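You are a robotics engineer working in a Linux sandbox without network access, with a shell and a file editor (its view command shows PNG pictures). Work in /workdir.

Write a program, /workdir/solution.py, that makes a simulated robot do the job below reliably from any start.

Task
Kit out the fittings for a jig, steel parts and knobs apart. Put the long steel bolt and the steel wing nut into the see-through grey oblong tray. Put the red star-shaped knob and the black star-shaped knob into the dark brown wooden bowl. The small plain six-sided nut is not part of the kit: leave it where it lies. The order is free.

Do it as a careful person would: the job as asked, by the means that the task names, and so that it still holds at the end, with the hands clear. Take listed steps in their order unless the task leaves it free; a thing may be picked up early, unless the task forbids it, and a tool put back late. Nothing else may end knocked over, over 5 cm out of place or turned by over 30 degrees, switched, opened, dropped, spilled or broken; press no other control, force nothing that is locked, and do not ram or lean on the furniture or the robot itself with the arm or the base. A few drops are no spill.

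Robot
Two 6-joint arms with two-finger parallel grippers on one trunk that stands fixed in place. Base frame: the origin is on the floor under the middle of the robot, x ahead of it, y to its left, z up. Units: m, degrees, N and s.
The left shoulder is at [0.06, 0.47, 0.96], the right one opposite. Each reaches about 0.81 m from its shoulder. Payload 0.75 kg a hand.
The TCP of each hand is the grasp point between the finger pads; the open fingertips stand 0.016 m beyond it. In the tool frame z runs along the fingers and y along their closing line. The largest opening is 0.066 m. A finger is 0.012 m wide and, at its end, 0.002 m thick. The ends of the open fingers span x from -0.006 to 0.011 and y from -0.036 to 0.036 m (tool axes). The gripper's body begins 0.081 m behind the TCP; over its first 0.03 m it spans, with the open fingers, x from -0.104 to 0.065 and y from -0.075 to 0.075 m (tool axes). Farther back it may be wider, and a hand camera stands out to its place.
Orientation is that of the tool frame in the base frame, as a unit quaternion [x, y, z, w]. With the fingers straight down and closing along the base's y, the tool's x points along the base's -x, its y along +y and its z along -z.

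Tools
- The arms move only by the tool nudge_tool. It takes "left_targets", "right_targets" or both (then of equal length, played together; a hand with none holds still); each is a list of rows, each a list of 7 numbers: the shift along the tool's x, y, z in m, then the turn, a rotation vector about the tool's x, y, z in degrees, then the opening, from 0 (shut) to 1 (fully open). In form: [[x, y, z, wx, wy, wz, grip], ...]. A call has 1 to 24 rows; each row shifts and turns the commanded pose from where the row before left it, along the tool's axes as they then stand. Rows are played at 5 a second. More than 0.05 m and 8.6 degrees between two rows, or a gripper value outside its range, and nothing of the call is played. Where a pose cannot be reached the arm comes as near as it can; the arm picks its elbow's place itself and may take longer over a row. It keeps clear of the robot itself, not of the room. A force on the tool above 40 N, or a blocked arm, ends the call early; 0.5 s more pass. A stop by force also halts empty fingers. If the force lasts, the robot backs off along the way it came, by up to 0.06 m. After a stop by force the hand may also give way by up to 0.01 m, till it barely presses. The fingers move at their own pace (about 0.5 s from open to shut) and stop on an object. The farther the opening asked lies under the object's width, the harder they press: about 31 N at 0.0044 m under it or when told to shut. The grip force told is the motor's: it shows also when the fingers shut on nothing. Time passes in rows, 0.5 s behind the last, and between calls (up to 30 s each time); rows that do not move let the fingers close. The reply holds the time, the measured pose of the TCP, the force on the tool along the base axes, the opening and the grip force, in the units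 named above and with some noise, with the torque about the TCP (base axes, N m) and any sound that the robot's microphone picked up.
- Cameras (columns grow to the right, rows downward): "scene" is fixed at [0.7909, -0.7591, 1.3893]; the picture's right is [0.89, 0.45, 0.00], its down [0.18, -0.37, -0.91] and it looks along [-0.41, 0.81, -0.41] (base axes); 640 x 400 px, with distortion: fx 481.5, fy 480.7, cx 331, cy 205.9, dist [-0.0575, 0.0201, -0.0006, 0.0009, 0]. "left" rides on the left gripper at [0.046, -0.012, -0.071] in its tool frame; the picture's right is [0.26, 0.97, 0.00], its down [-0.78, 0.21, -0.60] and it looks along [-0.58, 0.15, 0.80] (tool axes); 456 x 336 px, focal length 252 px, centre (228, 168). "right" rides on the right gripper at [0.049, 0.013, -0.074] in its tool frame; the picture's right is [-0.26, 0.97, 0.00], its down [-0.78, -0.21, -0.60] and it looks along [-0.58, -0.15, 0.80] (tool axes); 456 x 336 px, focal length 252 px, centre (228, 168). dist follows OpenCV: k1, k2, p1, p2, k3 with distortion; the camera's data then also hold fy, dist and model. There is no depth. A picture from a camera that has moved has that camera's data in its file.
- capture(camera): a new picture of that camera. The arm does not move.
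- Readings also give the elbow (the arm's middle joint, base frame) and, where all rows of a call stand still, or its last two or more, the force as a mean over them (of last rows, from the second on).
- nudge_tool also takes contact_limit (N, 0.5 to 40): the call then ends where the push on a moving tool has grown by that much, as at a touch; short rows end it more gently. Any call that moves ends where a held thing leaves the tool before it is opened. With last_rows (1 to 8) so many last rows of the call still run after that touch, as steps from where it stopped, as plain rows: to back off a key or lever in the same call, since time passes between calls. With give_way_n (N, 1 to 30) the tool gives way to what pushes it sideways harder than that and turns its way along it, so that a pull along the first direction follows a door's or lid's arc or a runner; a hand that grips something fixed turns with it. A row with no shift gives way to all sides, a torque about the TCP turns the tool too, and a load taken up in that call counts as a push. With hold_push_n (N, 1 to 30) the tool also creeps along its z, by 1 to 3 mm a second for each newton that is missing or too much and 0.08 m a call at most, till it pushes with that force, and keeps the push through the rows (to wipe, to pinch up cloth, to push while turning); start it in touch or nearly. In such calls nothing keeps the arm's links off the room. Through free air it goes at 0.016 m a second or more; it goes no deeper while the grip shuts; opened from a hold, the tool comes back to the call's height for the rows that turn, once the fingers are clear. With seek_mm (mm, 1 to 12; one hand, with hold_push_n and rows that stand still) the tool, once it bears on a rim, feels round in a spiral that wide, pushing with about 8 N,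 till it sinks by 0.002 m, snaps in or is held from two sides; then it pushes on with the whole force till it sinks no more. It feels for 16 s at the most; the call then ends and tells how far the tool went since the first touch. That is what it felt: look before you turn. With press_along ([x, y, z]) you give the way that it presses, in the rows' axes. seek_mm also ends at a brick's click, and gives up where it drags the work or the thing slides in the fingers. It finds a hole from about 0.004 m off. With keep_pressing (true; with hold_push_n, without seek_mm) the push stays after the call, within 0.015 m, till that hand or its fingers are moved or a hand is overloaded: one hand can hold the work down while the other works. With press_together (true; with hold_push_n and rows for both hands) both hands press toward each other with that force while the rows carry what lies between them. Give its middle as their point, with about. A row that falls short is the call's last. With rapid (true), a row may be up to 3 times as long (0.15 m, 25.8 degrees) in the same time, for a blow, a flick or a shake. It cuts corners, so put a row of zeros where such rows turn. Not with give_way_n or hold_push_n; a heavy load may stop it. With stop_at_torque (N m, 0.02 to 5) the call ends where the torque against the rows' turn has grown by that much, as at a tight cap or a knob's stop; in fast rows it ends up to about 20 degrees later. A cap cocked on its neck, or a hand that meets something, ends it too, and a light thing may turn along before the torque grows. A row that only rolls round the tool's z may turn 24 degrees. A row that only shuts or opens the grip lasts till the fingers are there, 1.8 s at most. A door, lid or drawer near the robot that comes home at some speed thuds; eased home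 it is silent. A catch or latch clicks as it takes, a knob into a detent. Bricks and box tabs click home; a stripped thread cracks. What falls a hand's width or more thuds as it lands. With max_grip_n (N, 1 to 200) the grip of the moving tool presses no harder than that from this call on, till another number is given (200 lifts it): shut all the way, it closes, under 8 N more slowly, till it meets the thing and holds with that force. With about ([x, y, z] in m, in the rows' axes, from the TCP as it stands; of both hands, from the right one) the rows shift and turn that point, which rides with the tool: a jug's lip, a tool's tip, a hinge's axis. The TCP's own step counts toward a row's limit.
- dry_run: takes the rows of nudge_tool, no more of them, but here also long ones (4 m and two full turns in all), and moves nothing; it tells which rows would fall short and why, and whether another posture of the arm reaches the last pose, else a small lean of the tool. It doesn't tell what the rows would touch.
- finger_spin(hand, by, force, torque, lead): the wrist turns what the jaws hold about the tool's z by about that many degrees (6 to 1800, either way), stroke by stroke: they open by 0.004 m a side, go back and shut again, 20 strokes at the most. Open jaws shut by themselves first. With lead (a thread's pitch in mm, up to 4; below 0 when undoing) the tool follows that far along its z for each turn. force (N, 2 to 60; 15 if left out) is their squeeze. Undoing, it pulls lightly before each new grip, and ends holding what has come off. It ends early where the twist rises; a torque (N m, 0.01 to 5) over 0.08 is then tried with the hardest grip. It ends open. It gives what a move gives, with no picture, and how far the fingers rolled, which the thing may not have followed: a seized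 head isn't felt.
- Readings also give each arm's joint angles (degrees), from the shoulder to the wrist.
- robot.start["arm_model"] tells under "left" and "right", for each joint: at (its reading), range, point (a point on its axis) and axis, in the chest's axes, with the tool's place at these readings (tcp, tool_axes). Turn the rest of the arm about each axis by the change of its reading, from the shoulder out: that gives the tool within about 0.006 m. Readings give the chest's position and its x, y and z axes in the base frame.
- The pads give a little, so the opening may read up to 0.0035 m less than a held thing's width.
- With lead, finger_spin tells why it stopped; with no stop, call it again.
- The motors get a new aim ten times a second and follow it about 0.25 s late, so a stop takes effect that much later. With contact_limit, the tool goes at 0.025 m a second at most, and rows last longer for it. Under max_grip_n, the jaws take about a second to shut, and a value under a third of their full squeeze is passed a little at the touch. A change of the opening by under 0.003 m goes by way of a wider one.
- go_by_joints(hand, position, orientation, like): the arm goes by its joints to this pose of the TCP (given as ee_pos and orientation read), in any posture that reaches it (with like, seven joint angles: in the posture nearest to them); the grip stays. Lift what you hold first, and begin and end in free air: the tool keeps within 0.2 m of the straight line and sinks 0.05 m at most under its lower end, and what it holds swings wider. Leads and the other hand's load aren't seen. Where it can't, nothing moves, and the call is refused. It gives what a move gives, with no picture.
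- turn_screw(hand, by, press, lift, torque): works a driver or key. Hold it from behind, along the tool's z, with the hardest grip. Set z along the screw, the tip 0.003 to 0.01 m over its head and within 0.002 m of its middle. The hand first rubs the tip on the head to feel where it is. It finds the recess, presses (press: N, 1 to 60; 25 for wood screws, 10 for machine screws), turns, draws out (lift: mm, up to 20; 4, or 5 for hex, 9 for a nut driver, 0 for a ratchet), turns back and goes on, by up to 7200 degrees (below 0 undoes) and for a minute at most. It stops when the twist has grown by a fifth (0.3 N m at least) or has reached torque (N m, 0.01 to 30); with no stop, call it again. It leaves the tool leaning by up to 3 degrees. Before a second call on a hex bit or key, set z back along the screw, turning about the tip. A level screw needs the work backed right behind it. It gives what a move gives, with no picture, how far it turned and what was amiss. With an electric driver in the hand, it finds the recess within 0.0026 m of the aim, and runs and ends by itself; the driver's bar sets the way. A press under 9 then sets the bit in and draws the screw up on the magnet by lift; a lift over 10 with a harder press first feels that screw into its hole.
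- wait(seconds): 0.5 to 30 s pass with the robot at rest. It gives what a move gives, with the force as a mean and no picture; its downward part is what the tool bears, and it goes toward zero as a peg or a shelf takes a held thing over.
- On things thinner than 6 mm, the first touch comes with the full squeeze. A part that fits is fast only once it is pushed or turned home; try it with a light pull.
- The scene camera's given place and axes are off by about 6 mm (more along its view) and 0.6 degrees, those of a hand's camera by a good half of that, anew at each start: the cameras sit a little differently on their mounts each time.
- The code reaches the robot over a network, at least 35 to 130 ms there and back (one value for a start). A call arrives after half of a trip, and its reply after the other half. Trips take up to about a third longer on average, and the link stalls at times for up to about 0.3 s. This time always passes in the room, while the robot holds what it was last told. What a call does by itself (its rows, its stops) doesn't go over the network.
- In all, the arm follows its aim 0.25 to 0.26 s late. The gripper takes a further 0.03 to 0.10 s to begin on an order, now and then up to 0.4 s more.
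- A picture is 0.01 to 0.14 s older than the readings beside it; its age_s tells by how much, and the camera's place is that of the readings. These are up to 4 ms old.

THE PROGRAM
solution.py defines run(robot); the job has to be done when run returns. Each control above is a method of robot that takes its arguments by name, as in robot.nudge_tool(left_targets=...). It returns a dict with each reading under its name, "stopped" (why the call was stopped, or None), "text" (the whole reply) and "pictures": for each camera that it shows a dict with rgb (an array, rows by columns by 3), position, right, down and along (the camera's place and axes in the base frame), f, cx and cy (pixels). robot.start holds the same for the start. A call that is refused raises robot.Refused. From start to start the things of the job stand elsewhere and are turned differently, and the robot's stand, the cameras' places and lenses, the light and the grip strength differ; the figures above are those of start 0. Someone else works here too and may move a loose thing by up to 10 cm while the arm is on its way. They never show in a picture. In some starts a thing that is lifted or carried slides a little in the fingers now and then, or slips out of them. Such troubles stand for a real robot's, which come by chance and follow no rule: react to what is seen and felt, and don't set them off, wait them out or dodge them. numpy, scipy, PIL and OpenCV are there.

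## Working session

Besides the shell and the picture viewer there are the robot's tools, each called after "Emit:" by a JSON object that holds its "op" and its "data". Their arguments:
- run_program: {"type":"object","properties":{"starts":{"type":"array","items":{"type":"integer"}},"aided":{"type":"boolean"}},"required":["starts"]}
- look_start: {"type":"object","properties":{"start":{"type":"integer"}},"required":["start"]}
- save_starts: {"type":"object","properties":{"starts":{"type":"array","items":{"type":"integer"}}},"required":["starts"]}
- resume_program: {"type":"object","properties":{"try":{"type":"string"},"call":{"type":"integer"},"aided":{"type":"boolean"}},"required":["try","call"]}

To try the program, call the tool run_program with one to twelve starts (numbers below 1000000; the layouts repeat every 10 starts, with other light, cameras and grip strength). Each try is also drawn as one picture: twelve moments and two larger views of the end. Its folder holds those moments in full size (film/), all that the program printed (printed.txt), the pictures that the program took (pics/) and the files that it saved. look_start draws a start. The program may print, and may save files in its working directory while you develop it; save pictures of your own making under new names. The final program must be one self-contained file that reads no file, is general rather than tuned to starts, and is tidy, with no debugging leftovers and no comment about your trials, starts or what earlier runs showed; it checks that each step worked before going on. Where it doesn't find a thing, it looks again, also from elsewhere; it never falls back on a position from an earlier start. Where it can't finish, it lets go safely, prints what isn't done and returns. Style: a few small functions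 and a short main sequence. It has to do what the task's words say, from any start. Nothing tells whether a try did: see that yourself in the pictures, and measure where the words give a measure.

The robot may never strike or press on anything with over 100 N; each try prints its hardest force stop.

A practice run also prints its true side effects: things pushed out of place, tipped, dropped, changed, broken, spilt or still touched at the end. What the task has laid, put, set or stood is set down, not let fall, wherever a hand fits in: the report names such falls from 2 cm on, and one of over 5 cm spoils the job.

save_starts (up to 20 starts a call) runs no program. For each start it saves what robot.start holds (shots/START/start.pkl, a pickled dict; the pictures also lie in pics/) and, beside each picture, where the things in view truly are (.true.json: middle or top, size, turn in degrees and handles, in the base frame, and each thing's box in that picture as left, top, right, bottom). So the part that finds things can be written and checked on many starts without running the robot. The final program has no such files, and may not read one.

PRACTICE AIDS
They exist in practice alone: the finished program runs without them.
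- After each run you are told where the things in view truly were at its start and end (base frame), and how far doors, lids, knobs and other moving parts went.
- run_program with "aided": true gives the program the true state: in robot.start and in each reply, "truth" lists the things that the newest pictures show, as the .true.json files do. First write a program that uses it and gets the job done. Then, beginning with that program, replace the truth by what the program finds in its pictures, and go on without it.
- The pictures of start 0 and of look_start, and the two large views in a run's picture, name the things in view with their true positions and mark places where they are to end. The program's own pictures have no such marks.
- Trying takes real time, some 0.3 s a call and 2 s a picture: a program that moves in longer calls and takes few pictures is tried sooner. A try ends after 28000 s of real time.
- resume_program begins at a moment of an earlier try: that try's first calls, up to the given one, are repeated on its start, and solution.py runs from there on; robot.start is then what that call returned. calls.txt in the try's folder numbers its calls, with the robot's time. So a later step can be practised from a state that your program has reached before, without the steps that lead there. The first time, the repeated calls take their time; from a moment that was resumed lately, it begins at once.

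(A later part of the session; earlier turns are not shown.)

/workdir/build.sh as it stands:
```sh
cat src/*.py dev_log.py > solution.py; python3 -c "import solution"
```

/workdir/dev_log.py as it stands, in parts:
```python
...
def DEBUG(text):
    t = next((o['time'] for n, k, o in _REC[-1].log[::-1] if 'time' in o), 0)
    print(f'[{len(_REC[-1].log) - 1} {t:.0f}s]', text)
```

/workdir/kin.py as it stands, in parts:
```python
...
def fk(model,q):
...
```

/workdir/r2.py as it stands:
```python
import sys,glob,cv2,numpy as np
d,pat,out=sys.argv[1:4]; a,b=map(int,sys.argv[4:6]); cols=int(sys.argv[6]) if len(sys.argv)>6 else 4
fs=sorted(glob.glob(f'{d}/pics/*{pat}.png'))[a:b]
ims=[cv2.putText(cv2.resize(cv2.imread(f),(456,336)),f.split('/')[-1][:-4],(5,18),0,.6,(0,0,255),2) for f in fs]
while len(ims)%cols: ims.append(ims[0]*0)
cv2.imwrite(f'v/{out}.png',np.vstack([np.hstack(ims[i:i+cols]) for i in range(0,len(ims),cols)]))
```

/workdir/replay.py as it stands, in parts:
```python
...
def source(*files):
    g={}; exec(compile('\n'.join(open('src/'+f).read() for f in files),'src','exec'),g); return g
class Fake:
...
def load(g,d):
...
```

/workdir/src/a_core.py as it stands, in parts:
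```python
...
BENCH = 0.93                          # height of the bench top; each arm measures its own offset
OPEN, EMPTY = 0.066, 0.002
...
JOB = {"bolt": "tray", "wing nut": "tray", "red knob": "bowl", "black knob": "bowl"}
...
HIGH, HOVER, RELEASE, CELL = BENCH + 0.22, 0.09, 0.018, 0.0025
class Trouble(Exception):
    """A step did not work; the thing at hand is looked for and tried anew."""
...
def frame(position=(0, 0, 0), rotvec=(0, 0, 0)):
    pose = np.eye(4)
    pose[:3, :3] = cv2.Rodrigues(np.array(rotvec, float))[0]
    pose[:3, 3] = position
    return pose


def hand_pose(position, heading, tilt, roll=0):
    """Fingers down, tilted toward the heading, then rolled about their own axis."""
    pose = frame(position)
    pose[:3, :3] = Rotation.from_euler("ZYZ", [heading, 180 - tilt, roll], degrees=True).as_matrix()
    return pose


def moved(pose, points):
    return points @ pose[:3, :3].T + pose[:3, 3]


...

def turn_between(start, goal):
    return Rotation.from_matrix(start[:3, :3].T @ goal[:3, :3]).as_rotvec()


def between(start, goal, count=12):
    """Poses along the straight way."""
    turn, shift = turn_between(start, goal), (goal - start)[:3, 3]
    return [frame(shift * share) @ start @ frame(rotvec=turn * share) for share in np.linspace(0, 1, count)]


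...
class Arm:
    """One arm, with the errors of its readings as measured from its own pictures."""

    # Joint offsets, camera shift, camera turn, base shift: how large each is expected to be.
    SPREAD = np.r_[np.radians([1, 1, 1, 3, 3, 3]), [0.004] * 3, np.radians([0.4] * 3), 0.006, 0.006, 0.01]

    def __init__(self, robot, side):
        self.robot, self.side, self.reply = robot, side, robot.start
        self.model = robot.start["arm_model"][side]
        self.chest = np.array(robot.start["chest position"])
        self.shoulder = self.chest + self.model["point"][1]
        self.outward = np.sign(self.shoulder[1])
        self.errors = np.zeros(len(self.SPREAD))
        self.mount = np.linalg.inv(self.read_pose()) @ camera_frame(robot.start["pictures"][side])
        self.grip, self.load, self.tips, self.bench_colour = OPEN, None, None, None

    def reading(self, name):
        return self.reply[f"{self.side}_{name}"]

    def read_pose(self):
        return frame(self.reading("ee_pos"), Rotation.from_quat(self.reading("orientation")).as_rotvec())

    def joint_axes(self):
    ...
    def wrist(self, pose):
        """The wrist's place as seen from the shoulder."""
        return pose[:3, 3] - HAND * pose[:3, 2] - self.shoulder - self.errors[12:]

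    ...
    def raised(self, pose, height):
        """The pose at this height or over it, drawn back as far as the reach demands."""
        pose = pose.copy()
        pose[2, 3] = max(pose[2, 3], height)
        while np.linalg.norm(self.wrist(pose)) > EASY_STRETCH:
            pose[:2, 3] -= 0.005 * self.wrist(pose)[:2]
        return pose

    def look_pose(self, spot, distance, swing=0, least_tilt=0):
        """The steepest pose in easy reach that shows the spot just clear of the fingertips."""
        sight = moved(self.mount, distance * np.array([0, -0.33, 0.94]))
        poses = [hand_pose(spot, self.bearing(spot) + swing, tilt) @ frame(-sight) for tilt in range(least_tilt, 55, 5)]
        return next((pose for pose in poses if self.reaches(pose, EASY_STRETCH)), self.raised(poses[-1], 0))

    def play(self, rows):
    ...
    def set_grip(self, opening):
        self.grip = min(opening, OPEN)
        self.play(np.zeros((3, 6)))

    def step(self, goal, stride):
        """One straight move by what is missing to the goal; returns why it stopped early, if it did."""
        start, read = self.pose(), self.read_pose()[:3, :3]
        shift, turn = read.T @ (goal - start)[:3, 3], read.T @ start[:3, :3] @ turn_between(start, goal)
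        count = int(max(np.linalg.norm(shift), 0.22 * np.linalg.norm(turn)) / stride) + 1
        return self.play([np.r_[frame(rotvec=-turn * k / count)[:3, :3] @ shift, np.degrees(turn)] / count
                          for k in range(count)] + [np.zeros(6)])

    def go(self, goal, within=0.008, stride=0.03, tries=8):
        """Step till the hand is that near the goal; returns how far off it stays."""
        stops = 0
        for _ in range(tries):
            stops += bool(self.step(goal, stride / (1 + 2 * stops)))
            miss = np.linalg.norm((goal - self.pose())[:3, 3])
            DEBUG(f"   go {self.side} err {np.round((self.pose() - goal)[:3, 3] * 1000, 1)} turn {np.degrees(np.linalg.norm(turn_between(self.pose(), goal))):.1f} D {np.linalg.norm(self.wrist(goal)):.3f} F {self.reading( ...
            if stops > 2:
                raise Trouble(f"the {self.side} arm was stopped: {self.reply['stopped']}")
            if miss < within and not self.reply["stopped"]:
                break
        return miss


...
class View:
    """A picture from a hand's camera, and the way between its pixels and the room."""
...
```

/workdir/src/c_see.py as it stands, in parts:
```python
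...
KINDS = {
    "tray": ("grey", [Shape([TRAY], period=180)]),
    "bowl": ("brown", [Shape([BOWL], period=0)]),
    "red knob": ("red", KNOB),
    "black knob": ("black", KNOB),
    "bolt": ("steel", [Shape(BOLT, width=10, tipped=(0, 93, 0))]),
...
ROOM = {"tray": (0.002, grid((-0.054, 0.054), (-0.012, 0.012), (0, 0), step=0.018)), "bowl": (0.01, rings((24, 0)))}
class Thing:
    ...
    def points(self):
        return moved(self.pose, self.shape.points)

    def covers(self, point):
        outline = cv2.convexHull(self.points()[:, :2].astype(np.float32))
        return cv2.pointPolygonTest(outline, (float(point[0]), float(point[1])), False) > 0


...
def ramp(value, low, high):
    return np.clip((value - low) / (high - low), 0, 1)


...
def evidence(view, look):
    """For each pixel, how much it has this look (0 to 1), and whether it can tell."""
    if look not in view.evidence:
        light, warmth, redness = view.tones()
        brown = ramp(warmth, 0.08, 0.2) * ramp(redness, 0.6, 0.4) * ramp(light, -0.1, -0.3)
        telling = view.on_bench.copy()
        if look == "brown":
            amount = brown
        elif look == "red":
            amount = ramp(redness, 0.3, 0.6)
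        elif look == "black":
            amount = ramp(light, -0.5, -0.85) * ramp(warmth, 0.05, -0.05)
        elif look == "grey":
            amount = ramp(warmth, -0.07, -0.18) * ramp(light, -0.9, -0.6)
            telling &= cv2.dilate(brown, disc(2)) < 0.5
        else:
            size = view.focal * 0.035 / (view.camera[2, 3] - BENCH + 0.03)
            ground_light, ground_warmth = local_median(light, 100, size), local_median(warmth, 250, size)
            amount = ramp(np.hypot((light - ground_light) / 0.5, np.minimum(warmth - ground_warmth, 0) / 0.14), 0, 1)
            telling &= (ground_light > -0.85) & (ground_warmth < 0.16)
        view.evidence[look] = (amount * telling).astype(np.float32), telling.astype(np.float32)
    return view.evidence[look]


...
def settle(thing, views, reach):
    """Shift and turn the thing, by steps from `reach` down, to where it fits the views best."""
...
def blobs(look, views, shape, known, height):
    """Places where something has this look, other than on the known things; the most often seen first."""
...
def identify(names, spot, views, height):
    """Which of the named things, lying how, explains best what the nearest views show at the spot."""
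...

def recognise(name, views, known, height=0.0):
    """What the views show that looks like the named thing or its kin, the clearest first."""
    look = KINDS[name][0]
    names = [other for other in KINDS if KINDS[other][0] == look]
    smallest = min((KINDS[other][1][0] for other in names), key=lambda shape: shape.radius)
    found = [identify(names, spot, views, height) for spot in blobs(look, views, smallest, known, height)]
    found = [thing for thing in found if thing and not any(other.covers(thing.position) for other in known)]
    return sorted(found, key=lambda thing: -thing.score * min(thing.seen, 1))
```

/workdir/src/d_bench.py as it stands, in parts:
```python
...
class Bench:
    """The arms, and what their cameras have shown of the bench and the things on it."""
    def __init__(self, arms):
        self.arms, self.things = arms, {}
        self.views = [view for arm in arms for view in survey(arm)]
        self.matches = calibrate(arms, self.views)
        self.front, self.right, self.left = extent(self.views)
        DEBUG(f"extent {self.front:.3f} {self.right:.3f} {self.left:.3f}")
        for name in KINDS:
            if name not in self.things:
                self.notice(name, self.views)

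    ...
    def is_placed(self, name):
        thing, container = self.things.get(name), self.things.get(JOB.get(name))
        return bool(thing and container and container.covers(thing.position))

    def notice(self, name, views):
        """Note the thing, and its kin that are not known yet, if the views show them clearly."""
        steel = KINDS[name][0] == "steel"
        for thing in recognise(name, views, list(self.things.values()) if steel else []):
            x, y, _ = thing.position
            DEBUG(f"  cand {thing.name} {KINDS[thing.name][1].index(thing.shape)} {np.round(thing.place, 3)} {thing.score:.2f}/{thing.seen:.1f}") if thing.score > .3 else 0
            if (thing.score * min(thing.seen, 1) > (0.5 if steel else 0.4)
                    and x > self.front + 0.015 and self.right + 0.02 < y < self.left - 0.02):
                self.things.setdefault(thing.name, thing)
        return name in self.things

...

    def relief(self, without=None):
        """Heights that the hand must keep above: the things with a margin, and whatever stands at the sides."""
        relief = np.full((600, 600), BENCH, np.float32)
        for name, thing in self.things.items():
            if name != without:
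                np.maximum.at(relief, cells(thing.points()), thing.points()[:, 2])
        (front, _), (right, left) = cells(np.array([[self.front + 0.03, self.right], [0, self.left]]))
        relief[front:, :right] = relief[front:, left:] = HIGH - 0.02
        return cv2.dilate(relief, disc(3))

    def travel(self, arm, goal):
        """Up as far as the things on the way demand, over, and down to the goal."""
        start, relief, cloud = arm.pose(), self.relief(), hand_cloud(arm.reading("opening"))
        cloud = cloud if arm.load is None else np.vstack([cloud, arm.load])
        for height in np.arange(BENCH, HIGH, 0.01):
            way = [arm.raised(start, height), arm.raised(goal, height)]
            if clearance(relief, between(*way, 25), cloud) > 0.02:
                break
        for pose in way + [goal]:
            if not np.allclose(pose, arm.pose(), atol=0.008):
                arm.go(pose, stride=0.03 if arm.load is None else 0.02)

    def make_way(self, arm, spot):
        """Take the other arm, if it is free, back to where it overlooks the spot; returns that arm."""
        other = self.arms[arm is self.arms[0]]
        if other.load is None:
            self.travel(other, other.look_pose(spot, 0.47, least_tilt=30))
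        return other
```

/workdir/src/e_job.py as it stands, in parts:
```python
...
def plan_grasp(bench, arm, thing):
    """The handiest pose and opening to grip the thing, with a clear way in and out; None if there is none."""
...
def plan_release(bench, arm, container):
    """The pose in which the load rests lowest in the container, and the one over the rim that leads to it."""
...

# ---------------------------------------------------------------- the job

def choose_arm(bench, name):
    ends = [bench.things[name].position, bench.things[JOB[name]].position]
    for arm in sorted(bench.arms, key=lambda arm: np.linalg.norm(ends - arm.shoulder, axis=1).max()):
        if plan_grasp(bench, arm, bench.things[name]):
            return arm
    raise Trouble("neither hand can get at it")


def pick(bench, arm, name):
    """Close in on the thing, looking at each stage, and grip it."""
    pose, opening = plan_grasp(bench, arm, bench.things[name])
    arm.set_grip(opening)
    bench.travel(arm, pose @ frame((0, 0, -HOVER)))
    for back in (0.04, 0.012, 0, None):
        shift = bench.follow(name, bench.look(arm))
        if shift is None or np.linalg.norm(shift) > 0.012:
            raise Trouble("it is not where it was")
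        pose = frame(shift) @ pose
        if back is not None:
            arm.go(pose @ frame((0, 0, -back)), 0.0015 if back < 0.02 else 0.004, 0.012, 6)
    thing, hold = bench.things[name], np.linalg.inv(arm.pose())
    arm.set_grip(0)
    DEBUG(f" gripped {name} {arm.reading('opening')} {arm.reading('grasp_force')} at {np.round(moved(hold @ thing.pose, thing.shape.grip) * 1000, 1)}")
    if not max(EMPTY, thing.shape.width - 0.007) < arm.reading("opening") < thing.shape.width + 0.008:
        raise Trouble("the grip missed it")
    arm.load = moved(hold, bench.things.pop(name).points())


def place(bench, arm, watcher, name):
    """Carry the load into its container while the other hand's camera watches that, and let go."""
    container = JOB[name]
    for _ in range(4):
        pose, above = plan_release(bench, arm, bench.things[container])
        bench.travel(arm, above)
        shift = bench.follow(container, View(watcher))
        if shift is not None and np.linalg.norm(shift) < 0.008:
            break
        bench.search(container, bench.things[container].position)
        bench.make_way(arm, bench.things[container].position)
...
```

View /workdir/runs/006_start20/film.png

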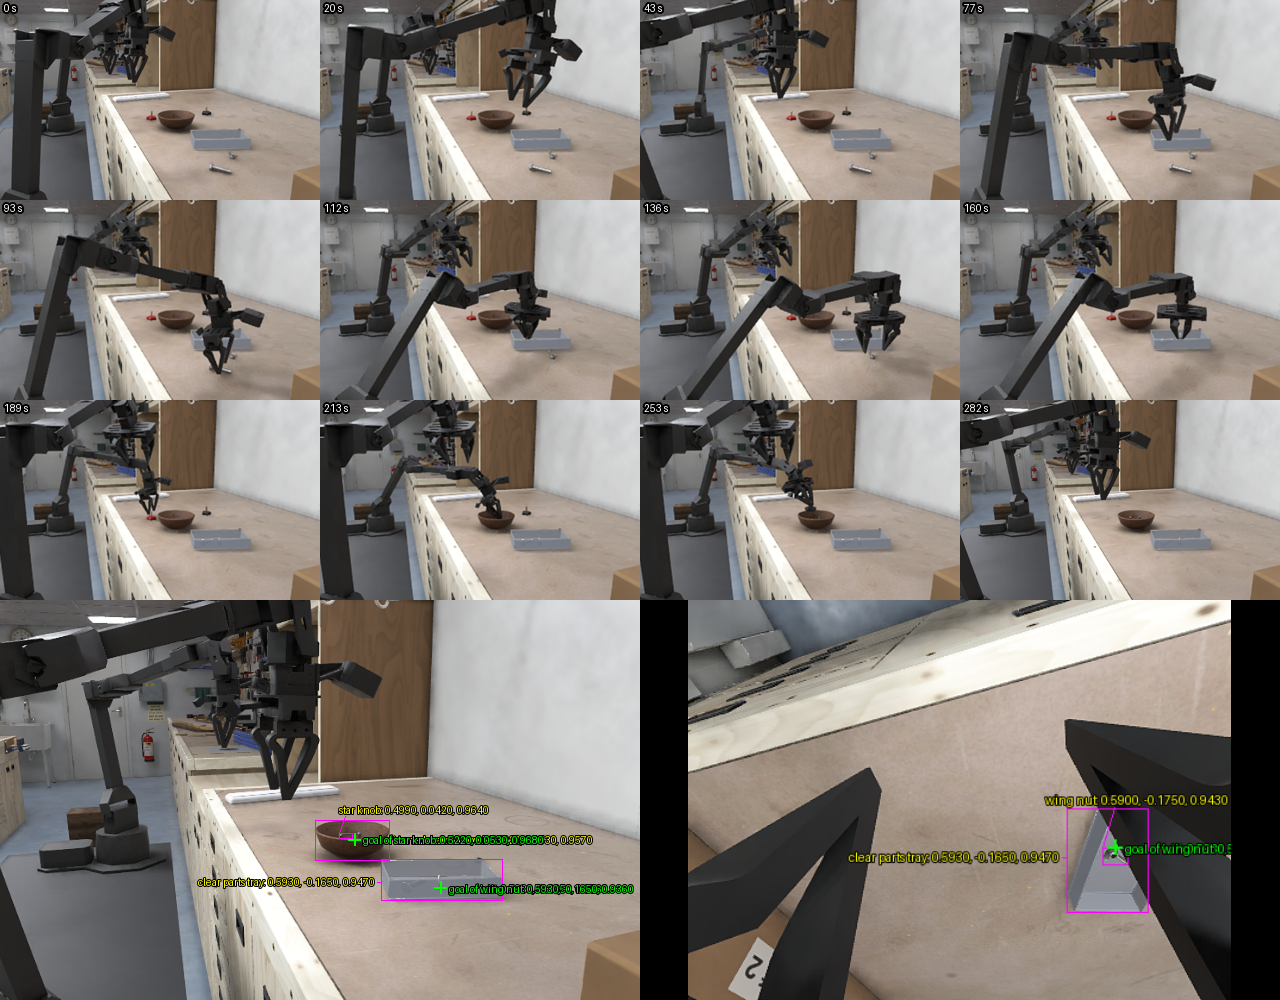

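```bash
cd /workdir; cat > f1.py <<'E'
from replay import *
from scipy.spatial.transform import Rotation as Rot
from scipy.optimize import least_squares
from kin import fk
g=source('a_core.py')
def lags(d,h):
    L=pickle.load(open(d+'/log.pkl','rb')); s=L[0][2]; M=s['arm_model'][h]
    def FK(q):
        p,R=fk(M,q); T=np.eye(4); T[:3,:3]=R; T[:3,3]=p; return T
    idx=[i for i,a in enumerate(M['axis']) if any(a)]
    q=np.array(s[h+'_joint angles']); C=FK(q); qc=q.copy(); out=[]
    for n,k,o in L[1:]:
        if n!='nudge_tool' or h+'_targets' not in k: continue
        for r in k[h+'_targets']: C=C@g['frame'](r[:3],np.radians(r[3:6]))
        qn=np.array(o[h+'_joint angles'])
        def res(x):
            y=qn.copy(); y[idx]=x; T=FK(y); return np.r_[(T-C)[:3,3],.2*g['turn_between'](T,C)]
        sol=least_squares(res,qn[idx]); 
        out.append(np.r_[sol.x-qn[idx],(qn-q)[idx],qn[idx],np.linalg.norm(sol.fun)*1000,bool(o['stopped'])]); q=qn
        if o['stopped']: C=FK(qn)
    return np.array(out)
if __name__=='__main__':
  for d in sys.argv[1:]:
    for h in('right','left'):
        o=lags(d,h); print(d,h,len(o),'resid max',o[:,18].max())
        for j in range(6):
            up,dn=o[o[:,6+j]>1,j],o[o[:,6+j]<-1,j]
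            print('  j',j,'up %.2f±%.2f  down %.2f±%.2f   all %.2f..%.2f'%(up.mean(),up.std(),dn.mean(),dn.std(),o[:,j].min(),o[:,j].max()))
        if len(sys.argv)==2 and h=='right': print(np.c_[o[:,:6],o[:,6:12],o[:,13:15]][8:50])
E
python3 f1.py runs/006_start20; python3 f1.py runs/005_start0 runs/005_start6 runs/005_start8 | grep -v 'j [345]'
```

```text
runs/006_start20 right 74 resid max 0.001781795518091055
  j 0 up 0.29±0.28  down 0.08±0.23   all -0.50..0.71
  j 1 up 0.20±0.47  down -1.54±0.74   all -2.55..0.77
  j 2 up 0.21±0.38  down -0.32±0.59   all -1.06..1.12
  j 3 up -0.16±0.27  down -0.74±0.37   all -1.21..0.41
  j 4 up -0.01±0.32  down -0.34±0.30   all -0.87..0.40
  j 5 up 0.37±0.26  down -0.05±0.19   all -0.51..1.02
[[  0.51   0.09  -0.25  -0.61   0.07   0.41   0.2   -0.7    0.5   -0.1   -0.2    0.1  -11.    83.9 ]
 [  0.07   0.27  -0.23  -0.79  -0.58   0.5  -12.2   25.1   -8.1  -10.9  -19.7   29.6   14.1   75.8 ]
 [  0.05  -0.43   0.8   -0.86  -0.71   0.43   0.     0.     0.5   -0.4   -2.     0.    14.1   76.3 ]
 [  0.     0.42   0.33  -0.73  -0.32   0.34  -1.2    0.6    7.8   -0.3   -9.1    0.4   14.7   84.1 ]
 [  0.08   0.59   0.02  -0.88   0.1    0.51  -0.1    0.6    0.     0.4   -0.1   -0.6   15.3   84.1 ]
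 [ -0.06   0.64   0.21  -0.81  -0.18   0.35  -0.5    1.7    2.4   -0.4   -3.9    0.6   17.    86.5 ]
 [ -0.02   0.25   0.55  -0.72  -0.44   0.17  -0.1    0.4    0.     0.    -0.1   -0.1   17.4   86.5 ]
 [  0.06  -0.13   0.66  -0.69  -0.57   0.27   0.     0.     0.1    0.    -0.1   -0.3   17.4   86.6 ]
 [  0.09  -0.53   0.57  -0.68  -0.43   0.45   0.     0.     0.2    0.1   -0.3   -0.1   17.4   86.8 ]
 [  0.17  -0.93   0.2   -0.73  -0.04   0.46   0.     0.     0.3    0.    -0.2    0.1   17.4   87.1 ]
 [  0.26  -1.31  -0.2   -0.76  -0.12   0.64   0.     0.     0.     0.     0.6    0.    17.4   87.1 ]
 [  0.02  -0.35  -0.19  -0.82  -0.04   0.49  -0.9    0.    -0.1    0.1   -2.    -0.5   17.4   87.  ]
 [ -0.08   0.51  -0.26  -0.8    0.1    0.36  -0.1    0.2    0.    -0.1    0.    -0.2   17.6   87.  ]
 [  0.01   0.39  -0.23  -0.72   0.13   0.28  -0.2    0.9    0.     0.     0.    -0.1   18.5   87.  ]
 [  0.11   0.39  -0.23  -0.82   0.13   0.38  -0.1    0.     0.     0.1    0.    -0.1   18.5   87.  ]
 [  0.21  -1.54  -0.79  -0.74   0.31   0.17   0.    -0.2   -8.2    0.5   10.5   -2.    18.3   78.8 ]
 [  0.34  -1.72  -0.64  -0.75   0.21   0.53   0.    -1.7   -0.8   -0.2    0.5    0.    16.6   78.  ]
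 [  0.2    0.29  -0.42  -0.25  -0.22  -0.08  12.2   21.3  -38.1    9.5    5.8  -64.    37.9   39.9 ]
 [  0.17   0.34  -0.57  -0.5   -0.04   0.2    0.4    3.8   -3.3   -0.2    2.7    0.1   41.7   36.6 ]
 [  0.08   0.6   -0.53  -0.68   0.07   0.2    0.1    0.4   -0.1   -0.2   -0.7    0.4   42.1   36.5 ]
 [  0.1   -0.15   0.45  -0.58  -0.61   0.26   0.     0.9   -0.7   -0.3    0.7    0.    43.    35.8 ]
 [  0.1   -0.78  -0.22  -0.43   0.1    0.32   0.     0.     1.3    0.    -1.1    0.    43.    37.1 ]
 [  0.06  -2.1    0.27  -0.49  -0.42   0.5    0.     0.2    7.4    0.2   -7.     0.1   43.2   44.5 ]
 [  0.04  -2.09   0.28  -0.56  -0.4    0.33   0.    -1.2    0.4    0.    -0.4    0.    42.    44.9 ]
 [  0.01  -1.62   0.09  -0.63  -0.13   0.29   0.    -0.1    2.     0.    -2.4    0.    41.9   46.9 ]
 [ -0.01  -1.35  -0.11  -0.61  -0.32   0.2    0.     0.     0.3   -0.1    0.2    0.    41.9   47.2 ]
 [ -0.01  -1.35   0.09  -0.61  -0.52   0.2    0.     0.    -0.2    0.     0.2    0.    41.9   47.  ]
 [  0.04  -0.65   0.53  -0.52  -0.76  -0.19   0.    -0.3  -10.8    0.    10.2   -0.1   41.6   36.2 ]
 [ -0.02  -0.01   0.21  -0.55  -0.36  -0.06   0.     0.1    0.6    0.2   -0.6   -0.2   41.7   36.8 ]
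 [ -0.02  -0.01   0.21  -0.65  -0.36  -0.06   0.     0.     0.     0.1    0.     0.    41.7   36.8 ]
 [  0.29  -2.18   1.12  -0.75  -0.87   0.58   0.2  -11.6   14.2   -0.3   -3.     0.2   30.1   51.  ]
 [  0.23  -1.89   0.78  -0.5   -0.74   0.34   0.3   -2.5    1.2   -0.3   -0.7    0.7   27.6   52.2 ]
 [  0.23  -1.79   0.58  -0.5   -0.54   0.34   0.    -0.1    0.2    0.    -0.2    0.    27.5   52.4 ]
 [  0.1    0.55  -1.    -0.49   0.36  -0.   -18.3    7.3  -11.9   13.1   14.6  -79.4   34.8   40.5 ]
 [  0.46   0.39  -0.81  -0.95   0.3    0.43   0.5    4.3   -4.8   -2.2    3.8    0.4   39.1   35.7 ]
 [  0.51  -0.07   0.22  -0.91  -0.42   0.16   0.4    6.1  -11.6   -0.4    5.5    1.6   45.2   24.1 ]
 [  0.26  -2.29   0.54  -0.68  -0.75  -0.12   1.    -2.6   18.4   -0.4  -13.8   -0.6   42.6   42.5 ]
 [  0.13  -2.36   0.05  -0.52  -0.42  -0.21   0.    -2.2    1.     0.    -0.6   -0.9   40.4   43.5 ]
 [  0.29  -2.55   0.91  -0.5   -0.78   0.01   0.2   -0.2    4.5    0.    -5.    -0.5   40.2   48.  ]
 [  0.28  -2.09   0.41  -0.71  -0.32   0.16   0.2   -0.5    1.2    0.3   -0.7   -0.1   39.7   49.2 ]
 [  0.28  -1.37   0.1   -0.87  -0.11   0.11   0.1    0.     1.4    0.    -1.6    0.    39.7   50.6 ]
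 [  0.3   -0.59  -0.31  -0.98   0.21   0.15   0.     0.     0.1    0.    -0.2   -0.2   39.7   50.7 ]]
runs/006_start20 left 69 resid max 0.0010340232054076757
  j 0 up 0.51±0.28  down 0.43±0.19   all -0.03..0.98
  j 1 up 0.68±0.26  down -1.15±0.84   all -2.16..0.96
  j 2 up -0.15±0.30  down -1.03±0.36   all -1.89..0.59
  j 3 up -0.45±0.40  down -0.82±0.49   all -1.93..0.16
  j 4 up 0.52±0.27  down 0.03±0.24   all -0.51..1.04
  j 5 up 0.36±0.30  down 0.09±0.38   all -0.39..1.17
runs/005_start0 right 27 resid max 27.253182043685086
  j 0 up 0.58±0.19  down 0.24±0.14   all -0.16..0.82
  j 1 up 0.83±3.47  down 3.16±4.45   all -4.98..9.10
  j 2 up -6.44±10.99  down -5.27±9.21   all -32.62..1.25
runs/005_start0 left 27 resid max 6.589640196237647
  j 0 up -0.15±0.11  down -0.50±0.14   all -0.76..-0.02
  j 1 up 0.15±0.55  down -1.47±1.20   all -3.23..1.23
  j 2 up -1.33±2.58  down -2.35±3.07   all -9.00..1.57
runs/005_start6 right 34 resid max 22.39059813050268
  j 0 up 0.37±0.17  down 0.30±0.22   all -0.08..0.79
  j 1 up 2.49±3.79  down 2.85±3.72   all -3.86..9.13
  j 2 up -8.20±10.51  down -5.44±7.75   all -31.28..0.47
runs/005_start6 left 27 resid max 40.69451549324247
  j 0 up 0.02±0.09  down -0.50±0.28   all -1.10..0.18
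  j 1 up 0.83±4.68  down 3.70±4.43   all -6.61..10.95
  j 2 up -8.72±14.32  down -7.41±12.24   all -35.59..1.42
runs/005_start8 right 34 resid max 29.66763941746418
  j 0 up 0.41±0.24  down 0.60±0.51   all -0.10..1.78
  j 1 up 2.73±3.95  down 2.50±3.74   all -3.69..10.36
  j 2 up -10.44±11.19  down -8.68±11.61   all -35.65..0.39
runs/005_start8 left 27 resid max 22.109201156435233
  j 0 up -0.01±0.21  down -0.61±0.17   all -0.85..0.20
  j 1 up 1.51±4.59  down 1.55±2.59   all -3.55..10.51
  j 2 up -6.81±10.27  down -6.54±11.38   all -32.03..3.43
```

```bash
cd /workdir; python3 r2.py runs/006_start20 right a 8 20;  python3 r2.py runs/006_start20 left b 8 24
```

```text
(no output)
```

View /workdir/v/a.png

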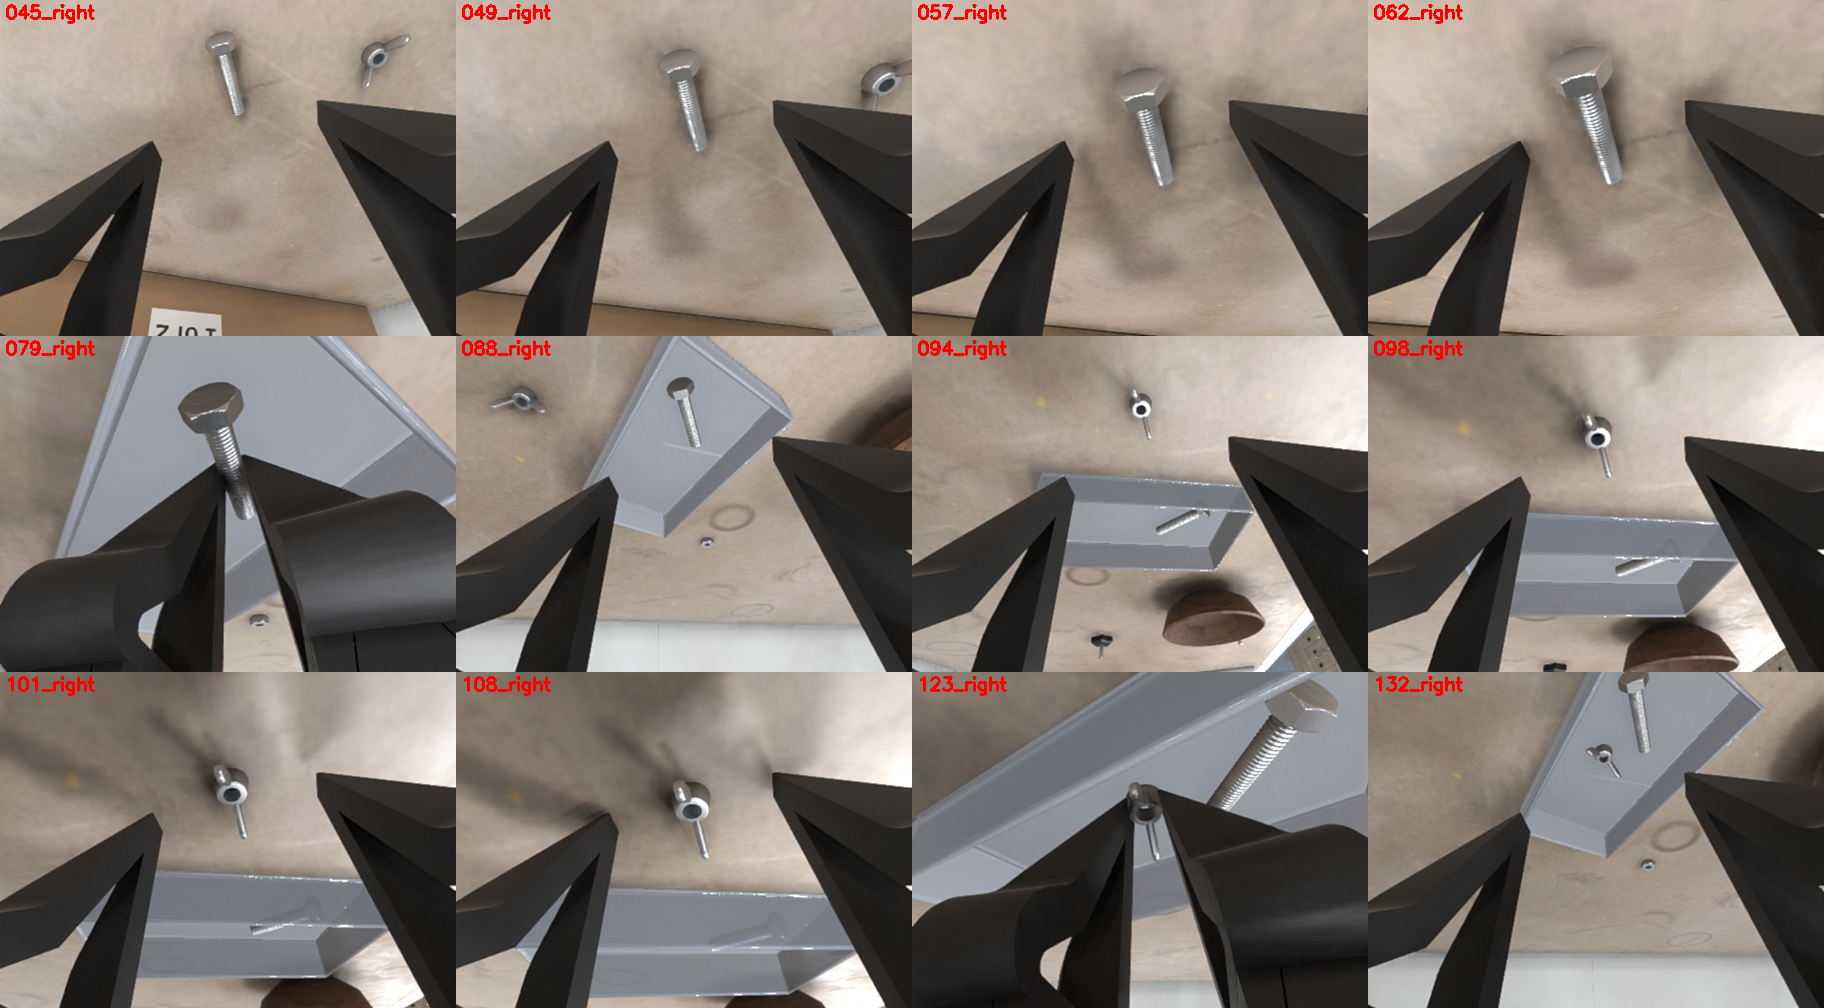

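```bash
cd /workdir; cat > f2.py <<'E'
from f1 import *
import cv2
def torques(d,h):
    L=pickle.load(open(d+'/log.pkl','rb')); a=g['Arm'](Fake(L[0][2]),h); out=[]
    for n,k,o in L[1:]:
        if n!='nudge_tool' or h+'_targets' not in k: continue
        a.reply=o; p=a.read_pose()[:3,3]
        J=np.array([np.r_[np.cross(ax,p-pt),ax] for ax,pt in a.joint_axes()]).T
        w=a.wrist(a.read_pose())
        out.append(np.r_[J.T@np.r_[a.reading('wrist_force'),a.reading('moment')],np.hypot(*w[:2])])
    return np.array(out)
if __name__=='__main__':
  im=np.full((600,1800,3),255,np.uint8)
  for h,c in(('right',(255,0,0)),('left',(0,0,255))):
    d=sys.argv[1]; o=lags(d,h); t=torques(d,h)
    for j in range(6):
        A=np.c_[t[:,j],np.ones(len(t)),t[:,6]]; x=np.linalg.lstsq(A,o[:,j],rcond=None)[0]
        up,dn=t[o[:,6+j]>1,j],t[o[:,6+j]<-1,j]
        print(h,j,'deg/Nm %.2f const %.2f r %.2f'%tuple(x),'res %.2f'%(A@x-o[:,j]).std(),'tau up %.2f±%.2f down %.2f±%.2f'%(np.median(up),up.std(),np.median(dn),dn.std()))
        s=140/abs(t[:,j]).max()
        for k in range(len(t)):
            cv2.circle(im,(int(300*j+150+o[k,j]*50),int(150-t[k,j]*s)),2,c,-1)
            if abs(o[k,6+j])>.5: cv2.circle(im,(int(300*j+t[k,6]*450),int(450-t[k,j]*s)),3,c,-1 if o[k,6+j]>0 else 1)
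  cv2.imwrite('v/a.png',im)
E
python3 f2.py runs/006_start20
```

```text
right 0 deg/Nm -0.10 const 0.44 r -0.62 res 0.19 tau up -0.46±0.19 down 0.52±0.49
right 1 deg/Nm 0.08 const 0.79 r -3.13 res 0.93 tau up 2.81±2.92 down -0.24±2.49
right 2 deg/Nm -0.07 const -0.25 r 0.44 res 0.36 tau up -6.18±2.94 down 6.10±3.76
right 3 deg/Nm -0.17 const -0.43 r -0.35 res 0.25 tau up -0.04±0.19 down -0.00±0.13
right 4 deg/Nm 0.02 const 0.30 r -1.05 res 0.30 tau up 4.84±3.84 down -3.73±3.56
right 5 deg/Nm -2.82 const 0.59 r -0.76 res 0.21 tau up -0.01±0.04 down 0.02±0.02
left 0 deg/Nm 0.01 const 1.08 r -1.66 res 0.16 tau up -0.28±0.40 down 0.33±0.41
left 1 deg/Nm -0.04 const -0.09 r -0.38 res 1.02 tau up 1.80±2.32 down 0.13±2.41
left 2 deg/Nm -0.08 const -0.33 r -0.40 res 0.30 tau up -3.77±2.63 down 5.27±2.74
left 3 deg/Nm -0.32 const -0.19 r -0.91 res 0.45 tau up 0.09±0.25 down 0.03±0.18
left 4 deg/Nm 0.04 const 0.52 r -0.69 res 0.29 tau up 0.56±3.44 down -0.59±3.40
left 5 deg/Nm 0.83 const 0.78 r -1.18 res 0.37 tau up 0.00±0.04 down -0.01±0.05
```

View /workdir/v/a.png

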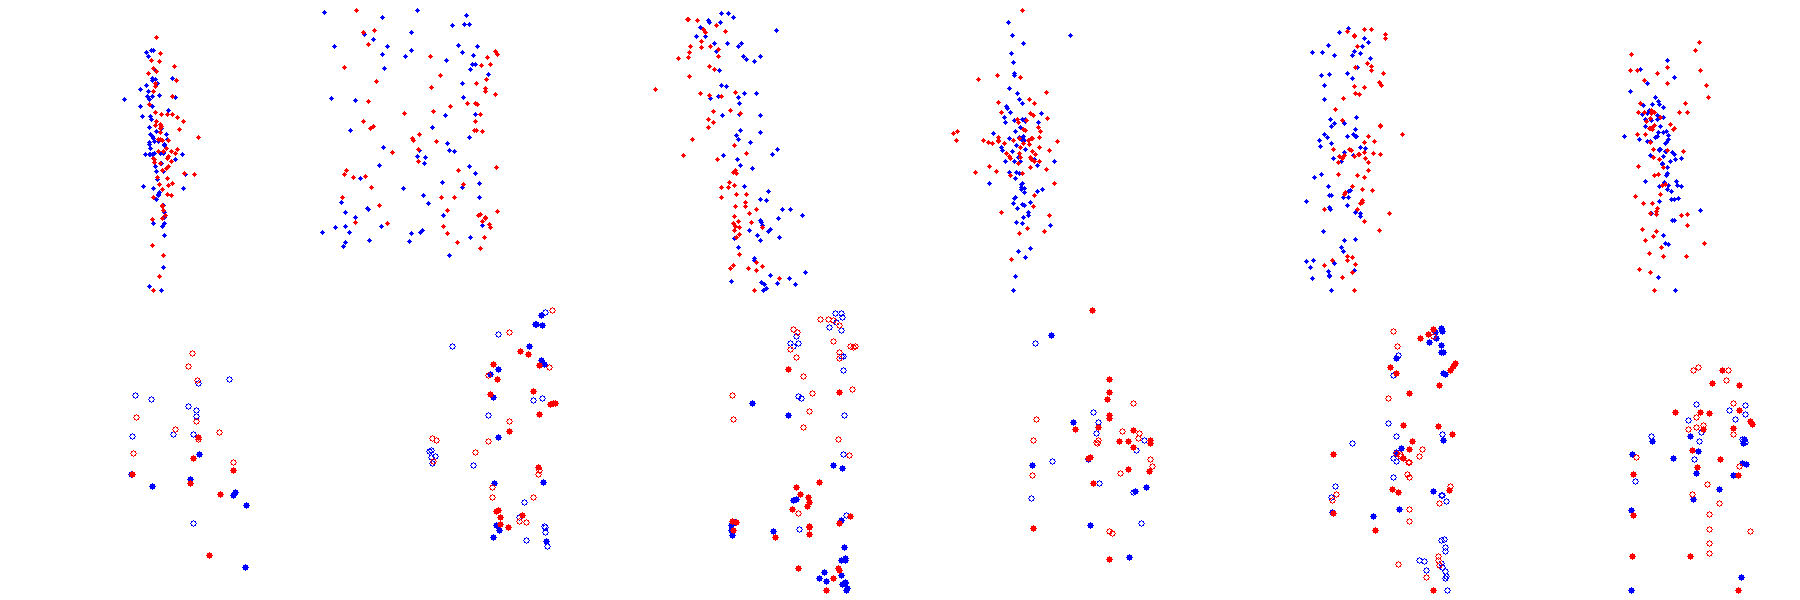

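```bash
cd /workdir; python3 - <<'E'
a=open('src/a_core.py').read()
i=a.index('    def step(self, goal, stride):'); j=a.index('    def go(self')
a=a[:i]+'''    def jacobian(self):
        tcp = self.read_pose()[:3, 3]
        return np.array([np.r_[np.cross(axis, tcp - point), axis] for axis, point in self.joint_axes()]).T

    def step(self, goal, stride):
        """One straight move by what is missing to the goal, and by the play of the joints that reverse."""
        missing, read = twist(self.pose(), goal), self.read_pose()[:3, :3]
        wanted = np.linalg.pinv(self.jacobian()) @ missing
        extra = (np.sign(wanted) * self.PLAY - self.slack) * np.minimum(abs(wanted) / 0.003, 1)
        shift, turn = (missing + self.jacobian() @ extra).reshape(2, 3) @ read
        count = int(max(np.linalg.norm(shift), 0.22 * np.linalg.norm(turn)) / stride) + 1
        stopped = self.play([np.r_[frame(rotvec=-turn * k / count)[:3, :3] @ shift, np.degrees(turn)] / count
                             for k in range(count)] + [np.zeros(6)])
        whole, left = np.array([missing, twist(self.pose(), goal)]) @ np.linalg.pinv(self.jacobian()).T
        self.slack = np.clip(self.slack + extra + left + np.where(abs(whole - left) > 0.03, whole, 0),
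                             -self.PLAY, self.PLAY)
        return stopped

'''+a[j:]
a=a.replace('''def turn_between(start, goal):
    return Rotation.from_matrix(start[:3, :3].T @ goal[:3, :3]).as_rotvec()
''','''def turn_between(start, goal):
    return Rotation.from_matrix(start[:3, :3].T @ goal[:3, :3]).as_rotvec()


def twist(start, goal):
    return np.r_[(goal - start)[:3, 3], start[:3, :3] @ turn_between(start, goal)]
''')
a=a.replace('''0.006, 0.006, 0.01]
''','''0.006, 0.006, 0.01]
    # How far a soft joint trails its command, either way.
    PLAY = np.radians([0.1, 1.1, 0.45, 0.2, 0.35, 0.1])
''')
a=a.replace("self.errors = np.zeros(len(self.SPREAD))","self.errors, self.slack = np.zeros(len(self.SPREAD)), np.zeros(6)")
open('src/a_core.py','w').write(a)

c=open('src/c_see.py').read()
c=c.replace('''            amount = ramp(np.hypot((light - ground_light) / 0.5, np.minimum(warmth - ground_warmth, 0) / 0.14), 0, 1)
''','''            tint = np.where(ground_warmth < -0.12, warmth - ground_warmth, np.minimum(warmth - ground_warmth, 0))
            amount = ramp(np.hypot((light - ground_light) / 0.5, tint / 0.14), 0, 1)
''')
c=c.replace('''def recognise(name, views, known, height=0.0):
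    """What the views show that looks like the named thing or its kin, the clearest first."""
    look = KINDS[name][0]
    names = [other for other in KINDS if KINDS[other][0] == look]
    smallest = min((KINDS[other][1][0] for other in names), key=lambda shape: shape.radius)
    found = [identify(names, spot, views, height) for spot in blobs(look, views, smallest, known, height)]
''','''def recognise(names, views, known, height=0.0):
    """What the views show of the named things, which have one look; the clearest first."""
    smallest = min((KINDS[name][1][0] for name in names), key=lambda shape: shape.radius)
    spots = blobs(KINDS[names[0]][0], views, smallest, known, height)
    found = [identify(names, spot, views, height) for spot in spots]
''')
open('src/c_see.py','w').write(c)

d=open('src/d_bench.py').read()
i=d.index('    def notice(self'); j=d.index('    def relief(')
d=d[:i]+'''    def forget(self, name, spot=None):
        """Strike a thing from what is known, keeping only where to begin looking for it."""
        thing = self.things.pop(name, None)
        if spot is not None or thing:
            self.hints[name] = np.r_[(thing.position if spot is None else spot)[:2], BENCH]

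    def notice(self, name, views):
        """Note the thing, and its kin that are not known yet, if the views show them clearly on the bench."""
        kin = [other for other in KINDS if KINDS[other][0] == KINDS[name][0]]
        for thing in recognise(kin, views, list(self.things.values()) if len(kin) > 1 else []):
            x, y, _ = thing.position
            DEBUG(f"  cand {thing.name} {KINDS[thing.name][1].index(thing.shape)} {np.round(thing.place, 3)} {thing.score:.2f}/{thing.seen:.1f}") if thing.score > .3 and x > .3 else 0
            if (thing.score * min(thing.seen, 1) > (0.5 if len(kin) > 1 else 0.4)
                    and x > self.front + 0.015 and self.right + 0.02 < y < self.left - 0.02):
                self.things.setdefault(thing.name, thing)
        return name in self.things

    def notice_inside(self, name, views):
        """The same for a thing that may have fallen into its container; two views must agree."""
        container = self.things.get(JOB.get(name))
        if container and len(views) > 1:
            others = [thing for thing in self.things.values() if thing is not container]
            for thing in recognise([name], views, others, ROOM[container.name][0]):
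                DEBUG(f"  inside {thing.name} {KINDS[thing.name][1].index(thing.shape)} {np.round(thing.place, 3)} {thing.score:.2f}/{thing.seen:.1f}") if thing.score > .2 else 0
                if thing.score > 0.42 and thing.seen > 1.5 and container.covers(thing.position):
                    self.things.setdefault(name, thing)
        return name in self.things

    def find(self, name):
        """The thing; one that is not known is looked for around where it last was, and then all over."""
        looks = [(np.array([x, y, BENCH]), 0.33, 0) for y in (-0.3, -0.1, 0.1, 0.3) for x in (0.45, 0.7)]
        if name in self.hints:
            looks.sort(key=lambda look: np.linalg.norm(look[0] - self.hints[name]))
            looks[:0] = [(self.hints[name], 0.3, swing) for swing in (0, 35, -35)]
        views = []
        while name not in self.things:
            if not looks:
                raise Trouble(f"the {name} is nowhere to be seen")
            spot, distance, swing = looks.pop(0)
            arm = min(self.arms, key=lambda arm: (arm.load is not None, np.linalg.norm(spot - arm.shoulder)))
            self.make_way(arm, spot)
            self.travel(arm, arm.look_pose(spot, distance, swing))
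            views.append(self.look(arm))
            self.notice(name, views[-3:]) or self.notice_inside(name, views[-3:])
        return self.things[name]

    def stayed(self, name, view):
        """Fit a thing anew to the view; if it is no longer about where it was, it is forgotten."""
        before = self.things[name]
        self.things[name] = thing = settle(before, [view], before.shape.radius / 10)
        DEBUG(f"  follow {name} {np.round((thing.place - before.place) * [1000, 1000, 57.3, 0], 1)} {thing.score:.2f}/{thing.seen:.1f}")
        if thing.score < 0.35 or thing.seen < 0.3 or np.linalg.norm(thing.position - before.position) > 0.012:
            self.forget(name)
        return name in self.things

'''+d[j:]
d=d.replace("self.arms, self.things = arms, {}","self.arms, self.things, self.hints = arms, {}, {}")
d=d.replace("cloud) > 0.02:","cloud) > 0.028:")
open('src/d_bench.py','w').write(d)

e=open('src/e_job.py').read()
i=e.index('# ---------------------------------------------------------------- the job')
e=e[:i]+'''# ---------------------------------------------------------------- the job

def choose_arm(bench, thing, container):
    """The arm that is nearest to both and can grip the thing, with its grasp."""
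    ends = np.array([thing.position, container.position])
    for arm in sorted(bench.arms, key=lambda arm: np.linalg.norm(ends - arm.shoulder, axis=1).max()):
        grasp = plan_grasp(bench, arm, thing)
        if grasp:
            return arm, *grasp
    raise Trouble("neither hand can get at it")


def pick(bench, arm, name, pose, opening):
    """Close in on the thing, looking at each stage, and grip it; returns the pose it was taken in."""
    planned = bench.things[name].position
    arm.set_grip(opening)
    bench.travel(arm, pose @ frame((0, 0, -HOVER)))
    for back, within in ((0.04, 0.006), (0.014, 0.005), (0, 0.0015), (None, None)):
        if not bench.stayed(name, bench.look(arm)):
            raise Trouble("it is not where it was")
        if within:
            arm.go(frame(bench.things[name].position - planned) @ pose @ frame((0, 0, -back)), within, 0.012)
    thing, pose = bench.things[name], arm.pose()
    arm.set_grip(0)
    DEBUG(f" gripped {name} {arm.reading('opening')} {arm.reading('grasp_force')} at {np.round(moved(np.linalg.inv(pose) @ thing.pose, thing.shape.grip) * 1000, 1)}")
    if not max(EMPTY, thing.shape.width - 0.007) < arm.reading("opening") < thing.shape.width + 0.008:
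        raise Trouble("the grip missed it")
    bench.forget(name)
    arm.load = moved(np.linalg.inv(pose), thing.points())
    return pose


def carry(bench, arm, name):
    """Lower the load into its container, which the other hand's camera watches; returns the way out."""
    for _ in range(4):
        container = bench.find(JOB[name])
        watcher = bench.make_way(arm, container.position)
        pose, above = plan_release(bench, arm, container)
        bench.travel(arm, above)
        if bench.stayed(container.name, View(watcher)):
            arm.go(between(pose, above, 5)[1], 0.005, 0.012, 4)
            arm.go(pose, 0.003, 0.012, 3)
            return above
    raise Trouble(f"the {JOB[name]} does not stay put")


def let_go(arm):
    arm.load = None
    arm.set_grip(arm.reading("opening") + RELEASE)


def confirm(bench, arm, name, spot):
    """Look into the container, and note the thing if it lies where it was let go."""
    bench.travel(arm, arm.look_pose(spot, 0.22))
    view, floor = bench.look(arm), ROOM[JOB[name]][0]
    thing = identify([name], spot, [view], floor)
    DEBUG(f" confirm {name} {KINDS[name][1].index(thing.shape)} {np.round((thing.position - spot) * 1000)} {thing.score:.2f}/{thing.seen:.1f}")
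    if not (bench.stayed(JOB[name], view) and thing and thing.score > 0.3):
        raise Trouble(f"it is not seen in the {JOB[name]}")
    bench.things[name] = thing


def transfer(bench, name):
    """Take one thing to its container. If that fails, the hand ends empty and the thing is forgotten."""
    container = bench.find(JOB[name])
    arm, pose, opening = choose_arm(bench, bench.find(name), container)
    bench.make_way(arm, container.position)
    try:
        source = pick(bench, arm, name, pose, opening)
        above = carry(bench, arm, name)
        spot = moved(arm.pose(), arm.load.mean(0))
        let_go(arm)
        arm.go(above, stride=0.012)
        arm.set_grip(OPEN)
        confirm(bench, arm, name, spot)
    except Trouble:
        if arm.load is not None:
            bench.travel(arm, source)
            let_go(arm)
        bench.forget(name, arm.pose()[:3, 3] if arm.grip < OPEN else None)
        arm.set_grip(max(arm.grip, opening))
        arm.go(arm.raised(arm.pose(), BENCH + 0.1), stride=0.012)
        arm.set_grip(OPEN)
        raise


def kit(bench, name):
    """Bring one thing into its container, looking for it anew after any trouble."""
    for _ in range(7):
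        try:
            if bench.find(JOB[name]).covers(bench.find(name).position):
                return
            transfer(bench, name)
        except Trouble as trouble:
            print(f"{name}: {trouble}")


def run(robot):
    bench = Bench([Arm(robot, "right"), Arm(robot, "left")])
    for name in JOB:
        kit(bench, name)
    for arm in bench.arms:
        bench.travel(arm, hand_pose((0.3, arm.outward * 0.3, HIGH), 0, 0))
    print("Not done:", [name for name in JOB if not bench.is_placed(name)])
'''
open('src/e_job.py','w').write(e)
E
sh build.sh
```

```text
(no output)
```

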